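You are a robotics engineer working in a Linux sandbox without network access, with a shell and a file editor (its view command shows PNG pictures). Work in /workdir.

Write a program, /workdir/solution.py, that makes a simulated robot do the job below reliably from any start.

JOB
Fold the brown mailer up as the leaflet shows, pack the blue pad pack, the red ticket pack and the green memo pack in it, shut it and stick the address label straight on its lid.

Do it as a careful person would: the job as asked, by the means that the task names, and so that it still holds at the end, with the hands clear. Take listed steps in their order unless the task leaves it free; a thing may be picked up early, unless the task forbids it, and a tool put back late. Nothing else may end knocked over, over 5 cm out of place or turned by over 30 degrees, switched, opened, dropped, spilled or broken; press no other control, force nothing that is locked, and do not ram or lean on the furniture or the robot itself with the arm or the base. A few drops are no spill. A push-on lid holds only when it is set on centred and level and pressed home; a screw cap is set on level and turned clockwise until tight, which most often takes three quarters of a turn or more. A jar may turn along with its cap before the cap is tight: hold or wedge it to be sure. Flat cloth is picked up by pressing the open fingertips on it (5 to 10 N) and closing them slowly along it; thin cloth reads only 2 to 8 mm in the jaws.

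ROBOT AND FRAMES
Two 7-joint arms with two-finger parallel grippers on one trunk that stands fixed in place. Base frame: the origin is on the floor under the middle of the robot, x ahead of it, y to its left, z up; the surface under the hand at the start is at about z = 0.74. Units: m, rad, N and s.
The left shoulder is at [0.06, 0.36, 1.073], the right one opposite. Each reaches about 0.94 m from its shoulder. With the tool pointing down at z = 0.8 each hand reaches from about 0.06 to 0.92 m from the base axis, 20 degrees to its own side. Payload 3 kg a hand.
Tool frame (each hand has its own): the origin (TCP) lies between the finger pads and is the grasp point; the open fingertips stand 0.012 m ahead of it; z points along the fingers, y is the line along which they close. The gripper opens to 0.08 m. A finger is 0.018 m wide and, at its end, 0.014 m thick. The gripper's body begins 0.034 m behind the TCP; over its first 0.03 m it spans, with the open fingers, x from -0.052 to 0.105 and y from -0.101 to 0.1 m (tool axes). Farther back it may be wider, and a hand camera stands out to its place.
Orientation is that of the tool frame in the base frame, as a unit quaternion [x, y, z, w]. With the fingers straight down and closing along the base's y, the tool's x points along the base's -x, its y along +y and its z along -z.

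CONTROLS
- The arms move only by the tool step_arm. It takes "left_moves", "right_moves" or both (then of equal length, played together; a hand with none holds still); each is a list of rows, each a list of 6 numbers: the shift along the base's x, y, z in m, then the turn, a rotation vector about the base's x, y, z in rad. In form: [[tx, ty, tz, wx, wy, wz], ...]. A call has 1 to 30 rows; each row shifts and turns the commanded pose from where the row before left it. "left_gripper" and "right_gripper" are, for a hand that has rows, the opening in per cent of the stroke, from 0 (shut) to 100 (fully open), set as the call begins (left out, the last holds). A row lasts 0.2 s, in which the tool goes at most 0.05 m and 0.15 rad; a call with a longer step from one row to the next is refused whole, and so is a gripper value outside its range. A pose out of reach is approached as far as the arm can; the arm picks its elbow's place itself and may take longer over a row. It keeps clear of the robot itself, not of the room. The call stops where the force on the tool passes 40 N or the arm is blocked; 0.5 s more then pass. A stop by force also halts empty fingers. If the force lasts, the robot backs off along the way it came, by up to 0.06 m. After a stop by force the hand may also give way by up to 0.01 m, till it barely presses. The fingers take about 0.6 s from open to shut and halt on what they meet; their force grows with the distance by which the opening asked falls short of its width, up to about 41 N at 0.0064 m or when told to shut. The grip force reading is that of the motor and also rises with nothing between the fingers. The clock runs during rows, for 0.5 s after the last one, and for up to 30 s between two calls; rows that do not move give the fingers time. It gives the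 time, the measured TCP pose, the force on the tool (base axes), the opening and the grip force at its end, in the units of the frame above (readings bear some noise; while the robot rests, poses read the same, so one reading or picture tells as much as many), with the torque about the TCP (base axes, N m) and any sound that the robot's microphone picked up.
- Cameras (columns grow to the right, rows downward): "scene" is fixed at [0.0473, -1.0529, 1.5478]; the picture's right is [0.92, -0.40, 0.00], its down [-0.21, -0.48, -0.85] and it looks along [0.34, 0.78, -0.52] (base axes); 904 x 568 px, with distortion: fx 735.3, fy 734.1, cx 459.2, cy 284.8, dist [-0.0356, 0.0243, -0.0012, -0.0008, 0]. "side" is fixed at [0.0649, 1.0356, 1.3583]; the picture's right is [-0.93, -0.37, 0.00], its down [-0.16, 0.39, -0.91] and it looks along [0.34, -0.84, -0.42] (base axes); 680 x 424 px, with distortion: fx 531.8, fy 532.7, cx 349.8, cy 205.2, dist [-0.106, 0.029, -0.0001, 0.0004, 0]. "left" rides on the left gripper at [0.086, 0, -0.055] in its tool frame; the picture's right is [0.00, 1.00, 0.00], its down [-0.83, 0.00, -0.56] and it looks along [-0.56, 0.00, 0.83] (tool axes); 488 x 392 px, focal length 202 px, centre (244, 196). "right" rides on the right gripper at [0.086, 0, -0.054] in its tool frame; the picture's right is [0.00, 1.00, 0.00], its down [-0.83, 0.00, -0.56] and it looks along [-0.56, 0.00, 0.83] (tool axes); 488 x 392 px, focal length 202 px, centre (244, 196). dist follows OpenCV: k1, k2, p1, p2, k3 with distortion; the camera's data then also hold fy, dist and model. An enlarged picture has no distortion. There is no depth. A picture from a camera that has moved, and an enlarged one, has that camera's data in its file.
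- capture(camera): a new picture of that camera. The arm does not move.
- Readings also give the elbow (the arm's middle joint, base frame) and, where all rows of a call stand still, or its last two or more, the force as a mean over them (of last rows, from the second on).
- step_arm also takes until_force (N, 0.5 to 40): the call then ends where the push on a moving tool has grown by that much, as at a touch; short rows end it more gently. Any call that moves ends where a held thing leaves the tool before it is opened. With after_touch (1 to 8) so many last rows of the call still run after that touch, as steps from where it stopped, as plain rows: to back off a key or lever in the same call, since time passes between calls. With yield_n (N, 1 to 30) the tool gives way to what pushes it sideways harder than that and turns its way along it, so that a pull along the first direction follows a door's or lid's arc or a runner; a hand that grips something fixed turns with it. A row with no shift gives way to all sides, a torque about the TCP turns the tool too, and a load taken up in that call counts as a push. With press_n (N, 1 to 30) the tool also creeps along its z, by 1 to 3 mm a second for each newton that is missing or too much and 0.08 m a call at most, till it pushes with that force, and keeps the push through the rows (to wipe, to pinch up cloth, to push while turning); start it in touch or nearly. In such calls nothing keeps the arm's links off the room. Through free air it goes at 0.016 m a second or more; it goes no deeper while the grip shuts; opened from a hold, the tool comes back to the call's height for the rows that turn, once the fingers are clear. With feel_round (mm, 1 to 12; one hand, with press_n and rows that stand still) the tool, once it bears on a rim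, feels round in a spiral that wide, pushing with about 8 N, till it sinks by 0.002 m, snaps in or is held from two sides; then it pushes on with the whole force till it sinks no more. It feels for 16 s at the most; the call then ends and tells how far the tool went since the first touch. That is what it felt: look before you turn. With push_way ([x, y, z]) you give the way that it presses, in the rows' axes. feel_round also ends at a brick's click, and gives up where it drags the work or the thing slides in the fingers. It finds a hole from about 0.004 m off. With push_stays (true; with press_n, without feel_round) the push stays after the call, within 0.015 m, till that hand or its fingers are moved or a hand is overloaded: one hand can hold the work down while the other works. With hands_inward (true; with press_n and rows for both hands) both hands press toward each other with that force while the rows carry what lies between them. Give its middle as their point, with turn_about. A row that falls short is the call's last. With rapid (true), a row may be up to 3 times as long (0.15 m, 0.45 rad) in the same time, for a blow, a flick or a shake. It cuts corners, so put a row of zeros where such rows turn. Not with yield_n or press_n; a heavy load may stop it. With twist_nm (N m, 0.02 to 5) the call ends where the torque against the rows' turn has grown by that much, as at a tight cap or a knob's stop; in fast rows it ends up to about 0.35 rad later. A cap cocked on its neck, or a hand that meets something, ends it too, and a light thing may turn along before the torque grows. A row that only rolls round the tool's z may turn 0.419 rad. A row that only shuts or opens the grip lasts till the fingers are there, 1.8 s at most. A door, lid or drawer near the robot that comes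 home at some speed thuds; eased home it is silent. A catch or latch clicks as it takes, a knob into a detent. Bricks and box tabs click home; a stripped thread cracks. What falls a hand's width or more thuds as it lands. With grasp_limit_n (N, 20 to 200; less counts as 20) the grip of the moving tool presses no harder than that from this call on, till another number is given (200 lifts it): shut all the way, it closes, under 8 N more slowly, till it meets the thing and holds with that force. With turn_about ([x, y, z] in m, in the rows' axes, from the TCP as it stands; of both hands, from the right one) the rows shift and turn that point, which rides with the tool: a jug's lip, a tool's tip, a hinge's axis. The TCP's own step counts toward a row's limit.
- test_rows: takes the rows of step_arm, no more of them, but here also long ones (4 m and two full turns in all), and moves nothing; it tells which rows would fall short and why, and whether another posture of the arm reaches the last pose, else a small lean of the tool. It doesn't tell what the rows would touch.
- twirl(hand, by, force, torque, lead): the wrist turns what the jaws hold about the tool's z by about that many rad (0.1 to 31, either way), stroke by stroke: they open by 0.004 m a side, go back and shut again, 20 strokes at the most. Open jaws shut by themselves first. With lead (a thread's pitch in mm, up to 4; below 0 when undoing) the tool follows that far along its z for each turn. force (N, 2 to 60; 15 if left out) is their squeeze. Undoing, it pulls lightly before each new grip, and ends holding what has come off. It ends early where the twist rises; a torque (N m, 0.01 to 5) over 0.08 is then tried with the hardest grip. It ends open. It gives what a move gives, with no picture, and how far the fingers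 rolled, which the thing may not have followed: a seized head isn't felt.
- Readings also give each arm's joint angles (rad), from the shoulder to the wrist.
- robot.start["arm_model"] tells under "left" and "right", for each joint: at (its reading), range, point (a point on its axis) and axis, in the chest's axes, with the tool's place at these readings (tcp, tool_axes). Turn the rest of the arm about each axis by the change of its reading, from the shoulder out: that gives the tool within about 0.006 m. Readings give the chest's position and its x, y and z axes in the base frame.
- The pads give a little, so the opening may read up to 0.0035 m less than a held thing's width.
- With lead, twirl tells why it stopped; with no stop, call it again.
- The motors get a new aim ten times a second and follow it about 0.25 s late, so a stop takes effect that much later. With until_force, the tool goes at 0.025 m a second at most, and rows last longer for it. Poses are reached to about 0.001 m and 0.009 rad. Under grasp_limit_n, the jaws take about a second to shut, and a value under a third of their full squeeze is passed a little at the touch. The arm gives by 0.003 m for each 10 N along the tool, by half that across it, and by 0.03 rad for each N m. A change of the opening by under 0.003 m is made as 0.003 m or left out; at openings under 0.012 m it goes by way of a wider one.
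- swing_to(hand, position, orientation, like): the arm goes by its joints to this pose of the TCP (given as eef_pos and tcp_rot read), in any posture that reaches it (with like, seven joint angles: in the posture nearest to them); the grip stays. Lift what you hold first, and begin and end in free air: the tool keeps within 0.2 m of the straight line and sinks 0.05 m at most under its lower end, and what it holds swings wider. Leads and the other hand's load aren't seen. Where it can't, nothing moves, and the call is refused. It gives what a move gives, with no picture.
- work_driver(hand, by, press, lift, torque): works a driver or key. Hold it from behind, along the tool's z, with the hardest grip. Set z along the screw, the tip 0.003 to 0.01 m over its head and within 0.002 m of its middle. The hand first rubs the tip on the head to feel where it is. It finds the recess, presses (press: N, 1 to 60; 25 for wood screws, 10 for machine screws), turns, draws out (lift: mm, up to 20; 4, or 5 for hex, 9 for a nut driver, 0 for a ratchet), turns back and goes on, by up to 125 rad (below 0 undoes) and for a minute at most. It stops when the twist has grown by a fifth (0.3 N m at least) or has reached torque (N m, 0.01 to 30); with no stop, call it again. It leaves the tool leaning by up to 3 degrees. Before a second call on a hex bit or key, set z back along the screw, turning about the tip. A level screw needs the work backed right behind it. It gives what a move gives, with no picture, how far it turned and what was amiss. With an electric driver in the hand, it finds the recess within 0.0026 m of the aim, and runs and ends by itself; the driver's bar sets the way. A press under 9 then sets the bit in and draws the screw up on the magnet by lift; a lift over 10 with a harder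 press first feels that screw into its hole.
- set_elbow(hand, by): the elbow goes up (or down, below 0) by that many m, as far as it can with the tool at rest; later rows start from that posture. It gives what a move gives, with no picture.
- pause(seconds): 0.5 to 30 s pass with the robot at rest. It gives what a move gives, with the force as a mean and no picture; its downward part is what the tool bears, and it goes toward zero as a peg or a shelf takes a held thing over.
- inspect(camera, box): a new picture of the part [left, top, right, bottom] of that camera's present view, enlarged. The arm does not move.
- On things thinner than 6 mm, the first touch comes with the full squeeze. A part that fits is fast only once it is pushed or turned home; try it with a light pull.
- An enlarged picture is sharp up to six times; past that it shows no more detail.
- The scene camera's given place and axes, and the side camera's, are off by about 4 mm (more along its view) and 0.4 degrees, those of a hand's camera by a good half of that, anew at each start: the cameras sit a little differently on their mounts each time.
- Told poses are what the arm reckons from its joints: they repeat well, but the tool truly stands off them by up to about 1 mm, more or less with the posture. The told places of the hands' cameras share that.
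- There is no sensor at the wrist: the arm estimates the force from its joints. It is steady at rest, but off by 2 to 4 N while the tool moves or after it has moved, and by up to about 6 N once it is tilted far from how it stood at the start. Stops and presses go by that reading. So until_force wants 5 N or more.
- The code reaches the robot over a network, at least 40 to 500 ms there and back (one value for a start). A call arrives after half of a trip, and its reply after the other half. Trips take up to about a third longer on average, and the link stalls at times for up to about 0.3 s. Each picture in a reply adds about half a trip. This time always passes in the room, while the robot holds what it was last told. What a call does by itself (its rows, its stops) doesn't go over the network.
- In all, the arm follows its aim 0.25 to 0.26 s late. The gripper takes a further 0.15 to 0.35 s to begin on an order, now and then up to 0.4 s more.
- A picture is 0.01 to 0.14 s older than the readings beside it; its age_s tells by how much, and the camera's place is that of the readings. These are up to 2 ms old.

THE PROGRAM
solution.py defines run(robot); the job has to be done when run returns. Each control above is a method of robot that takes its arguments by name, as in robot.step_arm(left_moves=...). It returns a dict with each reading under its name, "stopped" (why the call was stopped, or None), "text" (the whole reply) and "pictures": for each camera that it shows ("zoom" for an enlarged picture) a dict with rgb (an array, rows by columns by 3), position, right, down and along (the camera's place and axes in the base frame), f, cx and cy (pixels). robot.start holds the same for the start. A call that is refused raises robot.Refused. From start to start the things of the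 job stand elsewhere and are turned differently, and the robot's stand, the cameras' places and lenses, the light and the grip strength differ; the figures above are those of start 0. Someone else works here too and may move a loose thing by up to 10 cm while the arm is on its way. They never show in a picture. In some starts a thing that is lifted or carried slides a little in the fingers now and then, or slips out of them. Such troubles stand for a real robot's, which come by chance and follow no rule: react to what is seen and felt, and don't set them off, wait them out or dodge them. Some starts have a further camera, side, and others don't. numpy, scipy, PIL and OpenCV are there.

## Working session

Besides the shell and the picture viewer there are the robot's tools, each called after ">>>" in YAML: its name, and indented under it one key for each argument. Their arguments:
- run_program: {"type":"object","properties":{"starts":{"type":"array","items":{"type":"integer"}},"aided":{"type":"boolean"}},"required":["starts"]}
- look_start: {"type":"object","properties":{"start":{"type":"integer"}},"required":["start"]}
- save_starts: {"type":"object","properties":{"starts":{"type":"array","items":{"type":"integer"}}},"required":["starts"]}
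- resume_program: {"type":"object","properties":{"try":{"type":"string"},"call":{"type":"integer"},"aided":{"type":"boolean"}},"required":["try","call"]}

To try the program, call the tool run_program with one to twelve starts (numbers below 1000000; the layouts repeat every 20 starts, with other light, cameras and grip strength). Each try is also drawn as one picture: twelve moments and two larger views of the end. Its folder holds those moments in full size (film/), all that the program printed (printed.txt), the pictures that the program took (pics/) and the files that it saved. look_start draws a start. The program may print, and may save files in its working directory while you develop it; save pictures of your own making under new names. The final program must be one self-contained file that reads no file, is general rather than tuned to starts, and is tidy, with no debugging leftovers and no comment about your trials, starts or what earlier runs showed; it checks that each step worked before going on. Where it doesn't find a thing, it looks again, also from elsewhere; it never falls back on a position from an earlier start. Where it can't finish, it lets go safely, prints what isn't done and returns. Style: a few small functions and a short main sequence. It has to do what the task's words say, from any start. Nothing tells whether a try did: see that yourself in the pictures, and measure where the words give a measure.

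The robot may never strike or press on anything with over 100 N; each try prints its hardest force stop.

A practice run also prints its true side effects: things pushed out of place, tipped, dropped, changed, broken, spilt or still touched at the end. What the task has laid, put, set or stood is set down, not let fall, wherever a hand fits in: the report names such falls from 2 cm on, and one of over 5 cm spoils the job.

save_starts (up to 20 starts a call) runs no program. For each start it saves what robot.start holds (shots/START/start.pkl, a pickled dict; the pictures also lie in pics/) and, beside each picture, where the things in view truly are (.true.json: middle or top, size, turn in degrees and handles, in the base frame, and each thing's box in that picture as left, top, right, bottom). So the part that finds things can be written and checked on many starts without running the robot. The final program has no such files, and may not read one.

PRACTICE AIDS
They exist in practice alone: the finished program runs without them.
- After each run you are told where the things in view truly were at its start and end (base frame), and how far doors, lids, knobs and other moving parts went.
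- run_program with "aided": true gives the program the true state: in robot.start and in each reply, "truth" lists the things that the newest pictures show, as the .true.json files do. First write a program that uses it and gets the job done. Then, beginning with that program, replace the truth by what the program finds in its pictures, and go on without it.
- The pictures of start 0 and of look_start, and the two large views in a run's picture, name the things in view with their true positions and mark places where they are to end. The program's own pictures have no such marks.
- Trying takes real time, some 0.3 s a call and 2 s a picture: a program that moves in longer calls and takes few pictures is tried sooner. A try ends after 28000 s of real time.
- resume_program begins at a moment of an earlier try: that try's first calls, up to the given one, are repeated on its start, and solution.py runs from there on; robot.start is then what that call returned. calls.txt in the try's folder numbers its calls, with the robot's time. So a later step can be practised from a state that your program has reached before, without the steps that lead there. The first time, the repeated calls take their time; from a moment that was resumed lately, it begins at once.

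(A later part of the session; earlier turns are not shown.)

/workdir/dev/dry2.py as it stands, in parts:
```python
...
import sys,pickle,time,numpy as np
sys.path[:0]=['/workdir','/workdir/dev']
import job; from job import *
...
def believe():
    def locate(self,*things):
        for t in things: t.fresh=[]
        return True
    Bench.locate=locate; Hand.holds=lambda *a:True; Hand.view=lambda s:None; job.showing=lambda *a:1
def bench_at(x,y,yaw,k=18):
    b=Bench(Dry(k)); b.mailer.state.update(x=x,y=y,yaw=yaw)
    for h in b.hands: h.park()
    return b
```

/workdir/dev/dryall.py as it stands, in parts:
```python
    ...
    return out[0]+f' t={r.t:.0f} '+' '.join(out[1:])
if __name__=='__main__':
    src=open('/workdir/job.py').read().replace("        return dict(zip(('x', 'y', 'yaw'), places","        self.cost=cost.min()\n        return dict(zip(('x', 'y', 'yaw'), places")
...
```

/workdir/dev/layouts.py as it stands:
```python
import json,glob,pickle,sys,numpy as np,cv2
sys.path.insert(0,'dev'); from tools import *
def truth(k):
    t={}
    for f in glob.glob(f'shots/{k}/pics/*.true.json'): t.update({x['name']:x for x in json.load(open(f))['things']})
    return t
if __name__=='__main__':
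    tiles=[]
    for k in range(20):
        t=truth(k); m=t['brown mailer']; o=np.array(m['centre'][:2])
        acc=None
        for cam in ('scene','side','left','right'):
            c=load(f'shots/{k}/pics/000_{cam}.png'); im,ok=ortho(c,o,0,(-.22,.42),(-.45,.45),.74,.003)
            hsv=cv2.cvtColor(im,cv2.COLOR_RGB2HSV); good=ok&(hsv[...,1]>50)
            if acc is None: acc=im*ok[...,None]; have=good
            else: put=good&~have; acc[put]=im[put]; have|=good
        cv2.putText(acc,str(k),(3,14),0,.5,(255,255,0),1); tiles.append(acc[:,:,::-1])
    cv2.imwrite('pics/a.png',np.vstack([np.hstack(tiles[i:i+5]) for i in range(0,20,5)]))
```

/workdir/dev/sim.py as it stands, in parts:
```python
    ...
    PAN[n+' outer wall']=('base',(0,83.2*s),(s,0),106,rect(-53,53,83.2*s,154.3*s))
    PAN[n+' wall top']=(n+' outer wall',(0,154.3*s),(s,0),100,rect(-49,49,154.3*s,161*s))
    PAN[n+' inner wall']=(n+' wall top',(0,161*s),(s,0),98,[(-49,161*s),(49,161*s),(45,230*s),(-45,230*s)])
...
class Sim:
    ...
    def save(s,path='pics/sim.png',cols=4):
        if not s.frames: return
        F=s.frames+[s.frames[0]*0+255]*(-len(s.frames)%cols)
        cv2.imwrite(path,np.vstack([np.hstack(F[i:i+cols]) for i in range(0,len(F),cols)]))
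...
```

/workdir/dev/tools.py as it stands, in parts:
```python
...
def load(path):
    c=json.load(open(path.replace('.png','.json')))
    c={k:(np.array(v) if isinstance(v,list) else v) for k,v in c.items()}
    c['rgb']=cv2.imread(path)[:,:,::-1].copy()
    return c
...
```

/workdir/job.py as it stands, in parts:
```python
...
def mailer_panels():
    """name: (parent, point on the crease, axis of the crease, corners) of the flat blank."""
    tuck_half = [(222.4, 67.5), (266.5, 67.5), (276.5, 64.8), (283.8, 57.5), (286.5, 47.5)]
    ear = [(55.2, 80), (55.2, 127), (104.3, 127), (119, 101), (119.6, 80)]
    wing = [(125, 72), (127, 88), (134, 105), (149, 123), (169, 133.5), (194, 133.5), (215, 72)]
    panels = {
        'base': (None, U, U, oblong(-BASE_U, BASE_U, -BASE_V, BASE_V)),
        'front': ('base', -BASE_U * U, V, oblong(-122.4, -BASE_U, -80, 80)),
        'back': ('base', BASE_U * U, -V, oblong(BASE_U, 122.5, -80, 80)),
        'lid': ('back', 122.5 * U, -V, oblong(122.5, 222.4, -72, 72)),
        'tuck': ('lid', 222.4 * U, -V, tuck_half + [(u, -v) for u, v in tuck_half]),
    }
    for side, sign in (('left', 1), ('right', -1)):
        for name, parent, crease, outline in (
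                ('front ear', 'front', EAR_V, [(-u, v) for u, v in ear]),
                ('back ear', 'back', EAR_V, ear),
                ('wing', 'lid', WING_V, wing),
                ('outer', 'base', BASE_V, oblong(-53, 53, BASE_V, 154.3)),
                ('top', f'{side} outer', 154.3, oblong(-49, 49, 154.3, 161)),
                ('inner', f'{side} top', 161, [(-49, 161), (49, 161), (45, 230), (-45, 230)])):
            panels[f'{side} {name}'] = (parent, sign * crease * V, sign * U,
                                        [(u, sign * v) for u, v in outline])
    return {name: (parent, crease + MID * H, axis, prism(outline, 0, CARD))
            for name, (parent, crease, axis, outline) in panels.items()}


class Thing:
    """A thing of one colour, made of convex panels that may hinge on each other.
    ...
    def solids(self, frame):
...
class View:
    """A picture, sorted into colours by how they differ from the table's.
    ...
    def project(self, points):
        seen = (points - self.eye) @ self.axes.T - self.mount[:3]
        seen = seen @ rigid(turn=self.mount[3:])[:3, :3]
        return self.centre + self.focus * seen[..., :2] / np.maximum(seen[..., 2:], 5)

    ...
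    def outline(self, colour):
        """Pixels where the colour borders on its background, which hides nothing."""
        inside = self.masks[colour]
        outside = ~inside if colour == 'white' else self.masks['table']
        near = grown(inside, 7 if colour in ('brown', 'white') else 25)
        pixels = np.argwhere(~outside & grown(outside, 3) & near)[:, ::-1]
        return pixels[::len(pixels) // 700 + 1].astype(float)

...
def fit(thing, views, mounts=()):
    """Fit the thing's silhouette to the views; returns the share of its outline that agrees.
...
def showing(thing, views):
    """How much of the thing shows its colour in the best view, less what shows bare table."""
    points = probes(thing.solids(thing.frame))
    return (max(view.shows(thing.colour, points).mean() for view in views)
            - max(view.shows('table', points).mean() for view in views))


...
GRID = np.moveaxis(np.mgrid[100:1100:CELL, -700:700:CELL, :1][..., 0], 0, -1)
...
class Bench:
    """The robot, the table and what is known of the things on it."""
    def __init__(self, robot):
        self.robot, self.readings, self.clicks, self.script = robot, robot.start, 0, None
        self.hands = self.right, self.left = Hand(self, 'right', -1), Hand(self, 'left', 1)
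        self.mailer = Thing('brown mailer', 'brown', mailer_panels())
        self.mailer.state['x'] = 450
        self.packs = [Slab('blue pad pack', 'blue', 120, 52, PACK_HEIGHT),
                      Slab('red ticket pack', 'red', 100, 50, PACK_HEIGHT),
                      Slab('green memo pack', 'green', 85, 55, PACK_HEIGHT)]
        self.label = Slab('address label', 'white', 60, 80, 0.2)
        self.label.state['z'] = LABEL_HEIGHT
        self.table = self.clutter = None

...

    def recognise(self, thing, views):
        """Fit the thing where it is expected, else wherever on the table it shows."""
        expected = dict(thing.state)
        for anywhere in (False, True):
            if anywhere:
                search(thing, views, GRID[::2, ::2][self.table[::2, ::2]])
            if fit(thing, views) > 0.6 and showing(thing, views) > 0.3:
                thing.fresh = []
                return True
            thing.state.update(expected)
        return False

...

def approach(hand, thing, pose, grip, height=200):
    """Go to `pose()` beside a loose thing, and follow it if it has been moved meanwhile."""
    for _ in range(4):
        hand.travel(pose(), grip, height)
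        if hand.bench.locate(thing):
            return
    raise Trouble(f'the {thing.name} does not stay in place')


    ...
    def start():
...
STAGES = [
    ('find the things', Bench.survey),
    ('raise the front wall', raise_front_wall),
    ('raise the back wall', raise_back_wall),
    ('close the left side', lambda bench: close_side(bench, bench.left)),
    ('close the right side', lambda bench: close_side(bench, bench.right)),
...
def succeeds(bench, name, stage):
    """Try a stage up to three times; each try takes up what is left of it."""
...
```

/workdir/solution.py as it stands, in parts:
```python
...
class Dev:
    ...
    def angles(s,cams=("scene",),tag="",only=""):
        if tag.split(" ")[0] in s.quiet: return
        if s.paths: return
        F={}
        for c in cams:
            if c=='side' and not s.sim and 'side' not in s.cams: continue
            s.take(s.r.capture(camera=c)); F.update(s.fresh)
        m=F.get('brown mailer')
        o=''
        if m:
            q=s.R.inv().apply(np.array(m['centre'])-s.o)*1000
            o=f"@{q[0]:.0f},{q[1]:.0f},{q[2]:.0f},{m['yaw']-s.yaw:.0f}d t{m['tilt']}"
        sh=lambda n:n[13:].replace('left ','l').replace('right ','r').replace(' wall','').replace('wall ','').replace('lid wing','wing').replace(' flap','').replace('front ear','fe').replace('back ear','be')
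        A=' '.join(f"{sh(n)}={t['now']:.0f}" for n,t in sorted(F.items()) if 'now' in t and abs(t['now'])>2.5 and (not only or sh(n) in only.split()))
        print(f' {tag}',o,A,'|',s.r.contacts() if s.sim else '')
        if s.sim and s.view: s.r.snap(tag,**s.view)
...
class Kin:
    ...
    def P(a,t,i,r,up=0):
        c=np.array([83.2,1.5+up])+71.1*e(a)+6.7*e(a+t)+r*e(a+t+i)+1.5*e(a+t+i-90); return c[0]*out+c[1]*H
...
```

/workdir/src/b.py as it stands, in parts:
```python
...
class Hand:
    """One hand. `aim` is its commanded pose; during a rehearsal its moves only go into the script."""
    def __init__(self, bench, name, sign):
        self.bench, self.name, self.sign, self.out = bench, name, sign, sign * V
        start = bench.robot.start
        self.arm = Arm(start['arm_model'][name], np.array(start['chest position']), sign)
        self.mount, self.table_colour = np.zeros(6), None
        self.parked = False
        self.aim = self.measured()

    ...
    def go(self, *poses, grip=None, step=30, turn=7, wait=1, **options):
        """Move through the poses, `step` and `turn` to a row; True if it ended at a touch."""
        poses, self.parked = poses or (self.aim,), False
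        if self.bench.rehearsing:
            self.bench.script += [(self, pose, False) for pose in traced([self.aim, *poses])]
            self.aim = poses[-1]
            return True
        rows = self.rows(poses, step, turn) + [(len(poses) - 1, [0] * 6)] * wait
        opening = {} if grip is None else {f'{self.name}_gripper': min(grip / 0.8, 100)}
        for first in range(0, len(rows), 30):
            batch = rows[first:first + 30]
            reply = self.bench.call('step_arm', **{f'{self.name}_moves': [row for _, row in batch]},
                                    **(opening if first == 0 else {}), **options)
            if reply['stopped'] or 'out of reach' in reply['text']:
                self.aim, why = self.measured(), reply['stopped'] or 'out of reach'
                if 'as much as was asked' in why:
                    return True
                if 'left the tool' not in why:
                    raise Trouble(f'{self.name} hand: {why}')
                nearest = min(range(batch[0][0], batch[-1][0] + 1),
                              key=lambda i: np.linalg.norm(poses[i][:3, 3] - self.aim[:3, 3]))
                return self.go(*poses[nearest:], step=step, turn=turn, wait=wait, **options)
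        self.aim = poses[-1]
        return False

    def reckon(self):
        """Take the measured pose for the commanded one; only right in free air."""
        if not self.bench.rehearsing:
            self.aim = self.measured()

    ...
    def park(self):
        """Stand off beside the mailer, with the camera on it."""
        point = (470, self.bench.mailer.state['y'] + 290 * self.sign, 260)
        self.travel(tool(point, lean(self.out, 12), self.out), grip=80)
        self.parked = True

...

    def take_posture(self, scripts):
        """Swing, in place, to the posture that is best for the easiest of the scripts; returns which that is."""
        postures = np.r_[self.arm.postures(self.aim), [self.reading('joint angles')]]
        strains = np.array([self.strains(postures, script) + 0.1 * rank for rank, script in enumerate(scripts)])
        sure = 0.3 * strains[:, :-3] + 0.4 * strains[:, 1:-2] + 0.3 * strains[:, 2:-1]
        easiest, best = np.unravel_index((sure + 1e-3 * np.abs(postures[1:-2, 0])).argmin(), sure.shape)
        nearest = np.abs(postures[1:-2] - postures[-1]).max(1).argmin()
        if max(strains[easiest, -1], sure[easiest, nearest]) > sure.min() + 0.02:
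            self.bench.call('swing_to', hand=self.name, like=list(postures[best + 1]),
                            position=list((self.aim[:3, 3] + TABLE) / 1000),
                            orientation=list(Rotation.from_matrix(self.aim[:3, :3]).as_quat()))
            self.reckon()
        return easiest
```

View /workdir/pics/a.png

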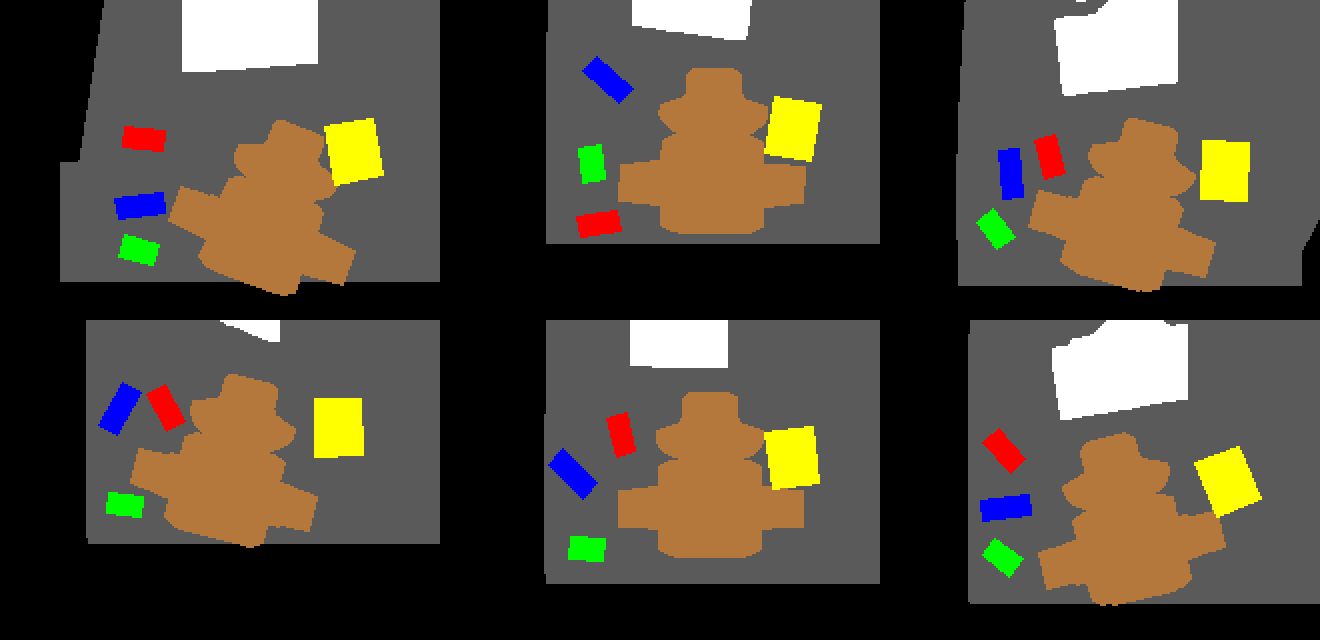

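```bash
cd /workdir
cd dev; cp ../job.py /tmp/jobc.py; cat > chart2.py <<'E'
import sys; sys.path[:0]=['/workdir/dev']
from dry2 import *
import dry2,itertools
src=open('/tmp/jobc.py').read().replace("        return easiest","        raise Got(sure.min())")
class Got(Exception): pass
job.Got=Got; exec(src,job.__dict__)
vars(dry2).update({k:v for k,v in vars(job).items() if k[0]!='_'}); believe()
job.Bench.best_place=lambda s,*a,**k:dict(zip(('x','y','yaw'),s.mailer.place))
def one(a):
    i,x,y,w=a; b=dry2.bench_at(x,y,w); b.script=[]
    b.rehearse=lambda f:[]
    for p in b.packs: p.state.update(x=520,y=300,yaw=70)
    b.label.state.update(x=600,y=-260)
    for n,s in job.STAGES[1:i]: s(b)
    b.script=None; del b.rehearse
    for h in b.hands: h.reckon(); h.park()
    try: job.STAGES[i][1](b)
    except Got as g: return g.args[0]
from multiprocessing import Pool
X=(400,440,480,520,560); Y=(180,120,60,0,-60,-120); W=(-20,-7,7,20)
with Pool(2) as P:
  for i in eval(sys.argv[1]):
    R=np.array(P.map(one,list(itertools.product([i],X,Y,W)))).reshape(5,6,4); np.save(f'/tmp/chart{i}.npy',R)
    print(job.STAGES[i][0],'yaw',W,'y',Y)
    for x,r in list(zip(X,R))[::-1]: print(x,' | '.join(''.join(f'{min(v*10,99):3.0f}' for v in r[:,k]) for k in range(4)),flush=True)
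E
OMP_NUM_THREADS=1 OPENBLAS_NUM_THREADS=1 nohup python chart2.py "[2,3,4,5,6,8]" > /tmp/charts.txt 2>&1 &
cd /workdir; cat > dev/tail.py <<'E'


# ---------------------------------------------------------------- dev hooks
import base64, pickle, sys, time, traceback
np.set_printoptions(precision=1, suppress=True, linewidth=200)
SHORT = lambda n: (n.replace('brown mailer ', '').replace('lid wing', 'wing').replace('wall top', 'top').replace(' wall', '').replace(' flap', ''))
TINY = lambda n: n.replace('left ', 'l').replace('right ', 'r').replace('front ear', 'fe').replace('back ear', 'be')
class Spy:
    def __init__(s, robot):
        s.r, s.start, s.Refused, s.n, s.truth, s.t, s.looks = robot, dict(robot.start), robot.Refused, BASE_CALL, {}, 0, []
        s.note(s.start)
    def note(s, r):
        for t in r.get('truth') or []: s.truth[t['name']] = dict(t, when=s.n)
        s.t = r.get('time_s', s.t)
    def __getattr__(s, name):
        def f(**k):
            s.n += 1
            r = getattr(s.r, name)(**k); s.note(r)
            odd = [l for l in r['text'].split('\n') if any(w in l for w in ('heard', 'out of reach', 'fell short', 'meet'))]
            if (r.get('stopped') and 'as much as was asked' not in r['stopped']) or odd:
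                print(f'   #{s.n} {where()}', (r.get('stopped') or '')[:90], [l[:110] for l in odd])
            if name == 'step_arm' and 'press_n' not in k:
                for h in ('left', 'right'):
                    if h + '_moves' in k and np.linalg.norm(r[h + '_force']) > 15: print(f'   #{s.n} {where()} {h} F', np.array(r[h + '_force']))
            return r
        return f
def where():
    f = sys._getframe(2)
    while f.f_code.co_name in ('go', 'travel', 'call', 'touch', 'rise', 'approach', 'grip', 'press', 'take_posture', 'view', '<listcomp>', '<lambda>', 'locate', 'recognise', 'spy_recognise', 'perform'): f = f.f_back
    return f.f_code.co_name
_recognise, _fit, _view, _best = Bench.recognise, fit, Hand.view, Bench.best_place
def spy_view(hand):
    v = _view(hand); v.call, v.hand = hand.bench.robot.n, hand.name; return v
def spy_fit(thing, views, *a):
    thing.q = _fit(thing, views, *a); return thing.q
def versus(spy, thing):
    T = {n: t for n, t in spy.truth.items() if t['when'] >= spy.n - 3}; o = ''
    t = T.get(thing.name)
    if t:
        e = thing.place - [1000 * t['centre'][0], 1000 * t['centre'][1], t['yaw'] + 90 * (thing.colour in ('brown', 'white'))]
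        e[2] = (e[2] + 90) % 180 - 90; o = f' err{e}' + (f" tilt{t['tilt']}" if t['tilt'] > 1 else '')
    if thing.colour == 'brown':
        now = {SHORT(n): t['now'] for n, t in T.items() if 'now' in t}
        o += ' ' + ' '.join(f'{TINY(k)}={thing.state[k]:.0f}' + (f'/{now[k]:.0f}' if k in now else '') for k in thing.panels
                            if k in thing.fresh0 or abs(now.get(k, thing.state[k]) - thing.state[k]) > 4)
    return o
def spy_recognise(bench, thing, views):
    before = copy(thing); before.state, before.slack = dict(thing.state), dict(thing.slack); thing.fresh0 = list(thing.fresh)
    ok = _recognise(bench, thing, views); spy = bench.robot; shown = showing(thing, views)
    spy.looks.append(dict(n=spy.n, before=vars(before), after=dict(thing.state), ok=ok, views=[(v.call, v.hand) for v in views],
                          truth={n: t for n, t in spy.truth.items() if t['when'] >= spy.n - 3},
                          cams={h.name: (h.mount.copy(), h.table_colour) for h in bench.hands}))
    text = versus(spy, thing)
    if not ok or thing.colour == 'brown' or VERBOSE or np.abs(thing.place - before.place).max() > 3:
        print(f' #{spy.n} {spy.t:.0f}s {where()} {thing.colour}{"" if ok else " NOT FOUND"} {thing.place} q{thing.q:.2f} s{shown:.2f}{text}')
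    return ok
def spy_best(bench, *a, **k):
    place = _best(bench, *a, **k)
    if not bench.rehearsing: print('  place', place if not isinstance(place, dict) else np.array(list(place.values())))
    return place
Bench.recognise, fit, Hand.view, Bench.best_place = spy_recognise, spy_fit, spy_view, spy_best
def snapshot(bench):
    return dict(n=bench.robot.n, start={k: bench.robot.start[k] for k in ('arm_model', 'chest position')},
                things=[vars(t) for t in (bench.mailer, bench.label, *bench.packs)],
                hands=[{k: v for k, v in vars(h).items() if k not in ('bench', 'arm')} for h in bench.hands],
                maps={k: np.packbits(getattr(bench, k)) for k in ('table', 'clutter') if getattr(bench, k) is not None})
def run(robot):
    spy = Spy(robot); state = pickle.loads(base64.b64decode(STATE)) if STATE else None
    if state: spy.start.update(state['start'])
    bench = Bench(spy)
    if state:
        for t, d in zip((bench.mailer, bench.label, *bench.packs), state['things']): vars(t).update({k: d[k] for k in ('state', 'slack', 'fresh')})
        for h, d in zip(bench.hands, state['hands']): vars(h).update(d); h.reckon()
        for k, m in state['maps'].items(): setattr(bench, k, np.unpackbits(m)[:GRID[..., 0].size].reshape(GRID.shape[:2]) > 0)
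    t0 = time.process_time()
    try:
        SETUP(bench)
        for i, (name, stage) in list(enumerate(STAGES))[FIRST:LAST]:
            pickle.dump(snapshot(bench), open(f'state{i}.pkl', 'wb'))
            print(f'== {i} {name} #{spy.n} {spy.t:.0f}s cpu {time.process_time() - t0:.0f}')
            if not succeeds(bench, name, stage): print('NOT DONE'); break
        else: pickle.dump(snapshot(bench), open(f'state{i + 1}.pkl', 'wb')); print(f'END #{spy.n} {spy.t:.0f}s cpu {time.process_time() - t0:.0f}')
    except Exception: traceback.print_exc(file=sys.stdout)
    pickle.dump(spy.looks, open('looks.pkl', 'wb'))
def SETUP(bench): pass
E
cat > dev/build.py <<'E'
"""python dev/build.py [run first [last]] [x=extra.py] : solution.py with dev hooks"""
import sys,glob,base64,pickle
A=[a for a in sys.argv[1:] if '=' not in a]; K=dict(a.split('=',1) for a in sys.argv[1:] if '=' in a)
job=''.join(open(f'/workdir/src/{c}.py').read() for c in 'abcd'); open('/workdir/job.py','w').write(job)
state,n,first,last='',0,int(K.get('first',0)),int(K.get('last',99))
if A:
    first=int(A[1]); raw=open(glob.glob(f'/workdir/runs/{A[0]}*/state{first}.pkl')[0],'rb').read(); n=pickle.loads(raw)['n']; state=base64.b64encode(raw).decode(); print('resume at call',n)
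    first=int(K.get('first',first))
open('/workdir/solution.py','w').write(job+f'\nSTATE,BASE_CALL,FIRST,LAST,VERBOSE={state!r},{n},{first},{last},{K.get("v",0)}\n'+open('/workdir/dev/tail.py').read()+(open(K['x']).read() if 'x' in K else ''))
E
python dev/build.py last=5 v=1; python -c "import solution"; sleep 45; cat /tmp/charts.txt
```

```text
(no output)
```

>>> run_program:
  starts: [18]
  aided: true

```text
start 18: the program ran to its end; ended at 301 s after 130 calls; force stops 0; side effects: none; picture: runs/061_start18/film.png
truly, at the start (base frame, m): brown mailer middle [0.395, -0.028, 0.741], turned -95.0 degrees; blue pad pack middle [0.601, 0.227, 0.748], turned -161.0 degrees; brown mailer inside top [0.399, -0.029, 0.743], turned -95.0 degrees; red ticket pack middle [0.578, 0.139, 0.748], turned 178.0 degrees; green memo pack middle [0.365, 0.236, 0.748], turned -151.0 degrees; address label middle [0.562, -0.269, 0.816], turned -122.0 degrees; label feeder middle [0.606, -0.298, 0.777], turned -122.0 degrees; brown mailer right lid wing middle [0.558, -0.14, 0.741], turned to 0.0 degrees (shut 90.0, open 0.0); brown mailer right back ear middle [0.472, -0.138, 0.741], turned to 0.0 degrees (shut 90.0, open 0.0); brown mailer tuck flap middle [0.648, -0.049, 0.741], turned to -0.0 degrees (shut 90.0, open 0.0); brown mailer lid middle [0.567, -0.043, 0.741], turned to -0.0 degrees (shut 90.0, open 0.0); brown mailer left inner wall middle [0.411, 0.167, 0.741], turned to -0.0 degrees (shut 90.0, open 0.0); brown mailer back wall middle [0.482, -0.036, 0.741], turned to -0.0 degrees (shut 90.0, open 0.0); brown mailer left wall top middle [0.408, 0.129, 0.741], turned to -0.0 degrees (shut 90.0, open 0.0); brown mailer right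 wall top middle [0.382, -0.186, 0.741], turned to -0.0 degrees (shut 90.0, open 0.0); brown mailer right outer wall middle [0.385, -0.147, 0.741], turned to -0.0 degrees (shut 90.0, open 0.0)
truly, at the end (base frame, m): brown mailer middle [0.413, -0.033, 0.761], turned -91.0 degrees; blue pad pack middle [0.601, 0.227, 0.748], turned -161.0 degrees; brown mailer inside top [0.417, -0.033, 0.761], turned -91.0 degrees; red ticket pack middle [0.578, 0.139, 0.748], turned 178.0 degrees; green memo pack middle [0.365, 0.236, 0.748], turned -151.0 degrees; address label middle [0.562, -0.269, 0.816], turned -122.0 degrees; brown mailer left inner wall middle [0.415, 0.163, 0.762], turned to -0.1 degrees (shut 90.0, open 0.0); label feeder middle [0.606, -0.298, 0.777], turned -122.0 degrees; brown mailer right inner wall middle [0.41, -0.229, 0.761], turned to 0.4 degrees (shut 90.0, open 0.0); brown mailer left wall top middle [0.415, 0.125, 0.762], turned to -0.1 degrees (shut 90.0, open 0.0); brown mailer left front ear middle [0.371, 0.07, 0.815], turned to -0.8 degrees (shut 90.0, open 0.0); brown mailer right wall top middle [0.411, -0.191, 0.761], turned to -0.4 degrees (shut 90.0, open 0.0); brown mailer right front ear middle [0.368, -0.135, 0.815], turned to -0.7 degrees (shut 90.0, open 0.0); brown mailer left outer wall middle [0.414, 0.086, 0.762], turned to 0.5 degrees (shut 90.0, open 0.0); brown mailer right outer wall middle [0.411, -0.152, 0.761], turned to -0.0 degrees (shut 90.0, open 0.0); brown mailer right back ear middle [0.493, -0.137, 0.742], turned to 0.1 degrees (shut 90.0, open 0.0)
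truly, parts that move: brown mailer right lid wing turns from 90 (shut) to 0 (open) degrees: 0 at the start, 0 to 0.4 on the way, 0.4 at the end; brown mailer right back ear turns from 90 (shut) to 0 (open) degrees: 0 at the start, 0 to 0.2 on the way, 0.1 at the end; brown mailer tuck flap turns from 90 (shut) to 0 (open) degrees: -0 at the start, -0 to -0 on the way, 0 at the end; brown mailer lid turns from 90 (shut) to 0 (open) degrees: -0 at the start, -0.1 to 12.1 on the way, -0 at the end; brown mailer left inner wall turns from 90 (shut) to 0 (open) degrees: -0 at the start, -0.1 to -0 on the way, -0.1 at the end; brown mailer back wall turns from 90 (shut) to 0 (open) degrees: -0 at the start, -0 to 62.9 on the way, 22.2 at the end; brown mailer left wall top turns from 90 (shut) to 0 (open) degrees: -0 at the start, -0.1 to -0 on the way, -0.1 at the end; brown mailer right wall top turns from 90 (shut) to 0 (open) degrees: -0 at the start, -0.8 to -0 on the way, -0.4 at the end
 brown [402.  -33.9  -4.7] q0.97 s0.99 err[0.  0.1 0.3] 
 #45 99s while_held white [ 560.7 -270.   -32.2] q0.89 s1.00 err[-1.3 -1.  -0.2]
 #45 99s while_held blue [600.  226.9  19.2] q0.84 s0.94 err[-1.  -0.1  0.2]
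 #45 99s while_held red [577.9 139.4  -2.3] q0.91 s0.94 err[-0.1  0.4 -0.3]
 #45 99s while_held green [365.  236.   29.4] q0.68 s0.50 err[0.  0.  0.4]
  place [414. -32.   0.]
 #49 109s hold_front brown [401.7 -33.8  -4.8] q0.95 s0.99 err[-0.3  0.2  0.2] 
 #56 120s action brown [413.3 -32.1   0. ] q0.97 s0.97 err[-0.7 -0.1  0. ] 
 #60 127s pin brown [414.2 -32.7  -0.3] q0.66 s0.54 err[ 0.2 -0.7 -0.3] 
 #74 160s pin brown NOT FOUND [414.2 -32.7  -0.3] q0.33 s0.63 err[4.2 2.3 1.7] tilt2 front=90/82 back=38/33
 #74 160s pin brown NOT FOUND [414.2 -32.7  -0.3] q0.33 s0.63 err[4.2 2.3 1.7] tilt2 front=90/82 back=38/33
raise the back wall: cannot find the brown mailer
 #82 184s while_held brown [394.5 -43.5  -2.8] q0.71 s1.00 err[-3.5  0.5  0.2] tilt24 front=98/82 back=0/24
 #82 184s while_held white [ 560.9 -269.9  -32.3] q0.90 s1.00 err[-1.1 -0.9 -0.3]
 #82 184s while_held blue [599.9 226.7  19.2] q0.83 s0.94 err[-1.1 -0.3  0.2]
 #82 184s while_held red [577.8 139.   -1.8] q0.92 s0.94 err[-0.2 -0.   0.2]
 #82 184s while_held green [364.7 235.8  29.4] q0.69 s0.62 err[-0.3 -0.2  0.4]
  place [414. -32.   0.]
 #85 190s hold_front brown [395.8 -44.3  -2.7] q0.80 s0.97 err[-2.2 -0.3  0.3] tilt24 front=98/82 back=-0/24
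 #92 201s action brown [412.5 -32.3   0.6] q0.79 s1.00 err[-0.5 -0.3  0.6] tilt12 front=90/78 back=10/23
 #95 207s pin brown [413.2 -31.6   0.3] q0.80 s0.57 err[0.2 0.4 0.3] tilt12 front=90/78 back=7/23
 #109 241s pin brown [412.6 -30.7  -1.1] q0.69 s0.75 err[ 0.6  2.3 -1.1] tilt19 front=90/76 back=3/22
 #119 274s work brown [409.1 -33.7  -0.2] q0.80 s0.97 err[ 0.1 -0.7 -0.2] back=22/22
raise the back wall: the back wall did not come up
   #120 let_go right F [-3.6  1.9 28.3]
 #124 282s while_held brown NOT FOUND [409.1 -33.7  -0.2] q0.22 s0.51 err[-3.9 -0.7  0.8] tilt22 
 #124 282s while_held white [ 560.8 -270.   -32.4] q0.88 s1.00 err[-1.2 -1.  -0.4]
 #124 282s while_held blue [599.9 226.6  19.1] q0.83 s0.88 err[-1.1 -0.4  0.1]
 #124 282s while_held red [577.8 138.6  -1.6] q0.88 s0.94 err[-0.2 -0.4  0.4]
 #124 282s while_held green [364.8 235.6  29.4] q0.67 s0.69 err[-0.2 -0.4  0.4]
 #130 301s while_held brown NOT FOUND [409.1 -33.7  -0.2] q0.39 s0.40 err[-3.9 -0.7  0.8] tilt22 
raise the back wall: cannot find the brown mailer
NOT DONE
```

```bash
cd /workdir; cat /tmp/charts.txt; head -30 runs/061*/printed.txt | cut -c1-150; ls runs/061*/pics | head -12 | tr '\n' ' '; grep -n capture runs/061*/calls.txt | head -5; cat > dev/replay.py <<'E'
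"""python dev/replay.py run call [colour] : redo a look, draw it"""
import sys,glob,pickle,time; sys.path[:0]=['/workdir','/workdir/dev']
from job import *; from tools import load
np.set_printoptions(precision=1,suppress=True,linewidth=200)
SHORT=lambda n:(n.replace('brown mailer ','').replace('lid wing','wing').replace('wall top','top').replace(' wall','').replace(' flap',''))
def pictures(d):
    calls=[int(l.split()[0]) for l in open(d+'/calls.txt') if l.split()[-1] in('capture','inspect')]
    fs=sorted(f for f in glob.glob(d+'/pics/*.png') if '/000_' not in f)
    return dict(zip(calls[len(calls)-len(fs):],fs))
def looks(d):
    P=pictures(d)
    for L in pickle.load(open(d+'/looks.pkl','rb')):
        L['files']=[P[c] for c,h in L['views']]; L['dir']=d; yield L
def restore(L):
    pics=[load(f) for f in L['files']]; views=[View(p,L['cams'][h][1],L['cams'][h][0]) for p,(c,h) in zip(pics,L['views'])]
    B=L['before']; th=Thing(B['name'],B['colour'],mailer_panels() if B['colour']=='brown' else B['panels']); th.state.update(B['state']); th.slack=dict(B['slack']); th.fresh=list(B['fresh'])
    return th,views,pics
def draw(views,th,pics,sc=.75):
    F=[]
    for v,p in zip(views,pics):
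        im=cv2.resize(p['rgb'][:,:,::-1],None,fx=2,fy=2)
        for s in th.solids(th.frame): cv2.polylines(im,[cv2.convexHull(np.clip(v.project(s),-3000,3000).astype(np.float32)).astype(np.int32)],True,(255,255,0),1)
        for x,y in v.outline(th.colour).astype(int): cv2.circle(im,(int(x),int(y)),2,(255,0,255),-1)
        F.append(cv2.resize(im,None,fx=sc,fy=sc,interpolation=cv2.INTER_AREA))
    return F
def sheet(F,cols=2):
    F=F+[F[0]*0]*(-len(F)%cols); cv2.imwrite('/workdir/pics/a.png',np.vstack([np.hstack(F[i:i+cols]) for i in range(0,len(F),cols)]))
def versus(th,T):
    t=T.get(th.name); o=''
    if t: e=th.place-[1000*t['centre'][0],1000*t['centre'][1],t['yaw']+90*(th.colour in('brown','white'))]; e[2]=(e[2]+90)%180-90; o=f"err{e} tilt{th.state['pitch']:.0f}/{t['tilt']}"
    now={SHORT(n):t['now'] for n,t in T.items() if 'now' in t}
    return o+' '+' '.join(f'{k}={th.state[k]:.0f}/{now[k]:.0f}' for k in th.panels if k in now and (k in th.fresh or abs(now[k]-th.state[k])>3))
if __name__=='__main__':
    d=glob.glob(f'/workdir/runs/{sys.argv[1]}*')[0]; F=[]; col=(sys.argv[3:] or ['brown'])[0]
    for n in eval(sys.argv[2]+','):
        L=[L for L in looks(d) if L['n']==n and L['before']['colour']==col][0]; th,views,pics=restore(L)
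        q=fit(th,views); print(n,th.place,f'q{q:.2f} s{showing(th,views):.2f}',versus(th,L['truth'])); F+=draw(views,th,pics)
    sheet(F)
E
python dev/replay.py 061 60,74
```

```text
raise the back wall yaw (-20, -7, 7, 20) y (180, 120, 60, 0, -60, -120)
560  99 47 99 99 99 32 |  99 21 99 99 36 99 |  99 19 16 99 33 99 |  13 13 12 99 17 30
520  99 99 99 99 99 99 |  17 99 18 99 99 24 |  14 15 14 15 99 99 |   7  5  4  4  5 14
480  99 18 20 99 99 99 |  15 16 16 72 21 99 |   9  7  5  9 18 99 |   8  8  5  4  4  6
440  11 16 18 21 99 99 |  10 10  9 15 18 99 |  13 10  8  5  6 16 |  18 14  6  4  7 12
400  11 11 10 21 27 27 |  14 14 10  6 12 24 |  21 15 12  8  7 15 |  26 16 11  7 16 17
close the left side yaw (-20, -7, 7, 20) y (180, 120, 60, 0, -60, -120)
560   4  3  2  4 99 99 |   1  0  0  0  6  9 |   0  0  0  0  0  4 |   2  3  4  1  0  0
520   3  2  2  3  7 15 |   1  0  0  2  1  5 |   2  1  1  1  0  0 |   8  8  4  1  1  1
480   2  2  3  4 11 13 |   2  2  1  5  2  2 |   9  7  6  2  0  1 |  14 15  4  3  3  3
440   4  4  4  6 29 14 |  10  9  7 10  7  7 |  22 16 15  4  2  4 |  25 24 12  9  4  5
400  15 12  8 11 27 22 |  24 22 18 21 17 17 |  34 26 25 10  7 10 |  48 42 32 15  9 10
close the right side yaw (-20, -7, 7, 20) y (180, 120, 60, 0, -60, -120)
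560   0  0  0  1  3  4 |   1  0  0  2  3  5 |   4  2  5  6  7  7 |  11 11 12 14 11 11
520   0  0  1  2  4 10 |   0  0  1  3  4  6 |   2  2  5  6  6  6 |   8 12 11 14  9  9
480   3  3  4  4  4 16 |   1  0  1  4  6 13 |   5  3  6  7  6  7 |  12 14 15 14  8  8
440   6  5  7 11 13 25 |   5  4  3  7 15 21 |  11  9 12 11  9 15 |  18 18 24 15  6 10
400  12 12 14 20 34 42 |  14 10  8 12 26 32 |  20 18 21 18 19 29 |  30 28 20 14  9 18
fold the right wing yaw (-20, -7, 7, 20) y (180, 120, 60, 0, -60, -120)
560   6  6  5  3  2  1 |   7  4  2  0  0  0 |   4  2  1  0  0  0 |  10  1  1  2  1  1
520  14 10  7  4  4  4 |  12  9  5  2  0  0 |   7  2  0  0  0  0 |   4  1  0  1  0  1
480  18 15 13  9  8  7 |  12 10  5  3  2  2 |  10  5  1  0  0  0 |   5  1  0  0  0  0
440  26 22 19 14 14 12 |  16 13  8  6  5  5 |  12  6  1  1  0  4 |   8  2  0  0  0  1
400  38 32 25 18 21 25 |  28 18 11 11  9 13 |  19 10  4  2  4  5 |  15  6  1  0  0  4
fold the left wing and the tuck yaw (-20, -7, 7, 20) y (180, 120, 60, 0, -60, -120)
560   5  3  2  3  2  8 |   1  0  0  0  1  3 |   0  0  0  0  2  4 |   1  1  2  3  5  6
520   4  1  1  2  1  1 |   1  0  0  0  0  2 |   1  0  0  2  5  9 |   3  4  4  4  7 10
480   3  1  0  1  0  1 |   2  0  0  0  1  5 |   3  2  2  3  5 13 |   6  7  8  9 13 15
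440   3  1  0  0  0  2 |   3  4  0  1  1  6 |   7  5  5  6  8 14 |  14 12 14 14 19 22
400   3  4  0  0  1  6 |   5  5  4  2  4 10 |  15 13  9 11 11 19 |  28 25 21 18 25 32
shut the lid yaw (-20, -7, 7, 20) y (180, 120, 60, 0, -60, -120)
560   0  0  0 11 99 99 |   0  0  0  1 11 99 |   0  0  0  0  0 10 |   0  0  0  0  0  0
520   1  0  1  3  9 99 |   1  0  0  0  0 10 |   0  0  0  0  0  0 |   0  0  0  0  0  0
480   5  3  3  3  2 13 |   4  0  1  0  0  0 |   2  0  0  0  0  0 |   1  0  0  0  0  0
440   9  6  3  5  8  9 |   5  2  3  1  1  2 |   4  1  0  0  0  0 |   2  0  0  0  0  0
400  16 10  3  5 11 18 |   9 12  4  3  4  7 |   8  4  0  0  0  1 |   7  1  0  0  0  0
== 0 find the things #0 0s cpu 0
 #8 15s survey blue [600.8 227.1  19.5] q0.93 s0.94 err[-0.2  0.1  0.5]
 #8 15s survey red [578.7 139.1  -1.3] q0.89 s0.94 err[0.7 0.1 0.7]
 #8 15s survey green [365.2 235.7  29.4] q0.65 s0.56 err[ 0.2 -0.3  0.4]
 #8 15s survey white [ 561.5 -269.1  -32.4] q0.95 s1.00 err[-0.5 -0.1 -0.4]
== 1 raise the front wall #8 15s cpu 7
 #10 15s raise_front_wall brown [395.4 -28.5  -4.7] q0.98 s0.99 err[ 0.4 -0.5  0.3] 
 #10 15s raise_front_wall white [ 560.9 -269.9  -32.4] q0.96 s1.00 err[-1.1 -0.9 -0.4]
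 #10 15s raise_front_wall blue [599.9 226.8  19.2] q0.84 s0.94 err[-1.1 -0.2  0.2]
 #10 15s raise_front_wall red [577.9 138.9  -1.6] q0.88 s0.94 err[-0.1 -0.1  0.4]
 #10 15s raise_front_wall green [364.9 235.9  29.2] q0.64 s0.50 err[-0.1 -0.1  0.2]
  place [401.4 -38.5  -4.7]
 #13 26s drag brown [395.5 -27.8  -4.7] q0.84 s0.85 err[0.5 0.2 0.3] 
 #20 38s drag brown [400.3 -34.   -4.4] q0.98 s0.99 err[ 0.3 -0.  -0.4] 
 #23 44s pin brown [400.5 -34.   -4.3] q0.91 s0.79 err[ 0.5 -0.  -0.3] 
 #29 52s work brown [400.8 -33.   -4.4] q0.92 s0.84 err[-0.2  1.  -0.4] 
 #41 92s crease brown [404.1 -33.   -4.7] q0.90 s0.84 err[0.1 1.  0.3] front=82/82
== 2 raise the back wall #43 99s cpu 9
 #45 99s while_held brown [402.  -33.9  -4.7] q0.97 s0.99 err[0.  0.1 0.3] 
 #45 99s while_held white [ 560.7 -270.   -32.2] q0.89 s1.00 err[-1.3 -1.  -0.2]
 #45 99s while_held blue [600.  226.9  19.2] q0.84 s0.94 err[-1.  -0.1  0.2]
 #45 99s while_held red [577.9 139.4  -2.3] q0.91 s0.94 err[-0.1  0.4 -0.3]
 #45 99s while_held green [365.  236.   29.4] q0.68 s0.50 err[0.  0.  0.4]
  place [414. -32.   0.]
 #49 109s hold_front brown [401.7 -33.8  -4.8] q0.95 s0.99 err[-0.3  0.2  0.2] 
 #56 120s action brown [413.3 -32.1   0. ] q0.97 s0.97 err[-0.7 -0.1  0. ] 
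 #60 127s pin brown [414.2 -32.7  -0.3] q0.66 s0.54 err[ 0.2 -0.7 -0.3] 
 #74 160s pin brown NOT FOUND [414.2 -32.7  -0.3] q0.33 s0.63 err[4.2 2.3 1.7] tilt2 front=90/82 back=38/33
 #74 160s pin brown NOT FOUND [414.2 -32.7  -0.3] q0.33 s0.63 err[4.2 2.3 1.7] tilt2 front=90/82 back=38/33
raise the back wall: cannot find the brown mailer
000_left.json 000_left.png 000_right.json 000_right.png 000_scene.json 000_scene.png 000_side.json 000_side.png 002_right.json 002_right.png 004_left.json 004_left.png 2:2 2.5 s capture
4:4 5.0 s capture
6:6 10.8 s capture
8:8 14.8 s capture
9:9 20.0 s capture
60 [414.2 -32.7  -0.3] q0.66 s0.54 err[ 0.2 -0.7 -0.3] tilt0/0 
74 [414.5 -33.1  -2. ] q0.48 s0.60 err[4.5 1.9 0. ] tilt0/2 front=87/82 back=37/33
```

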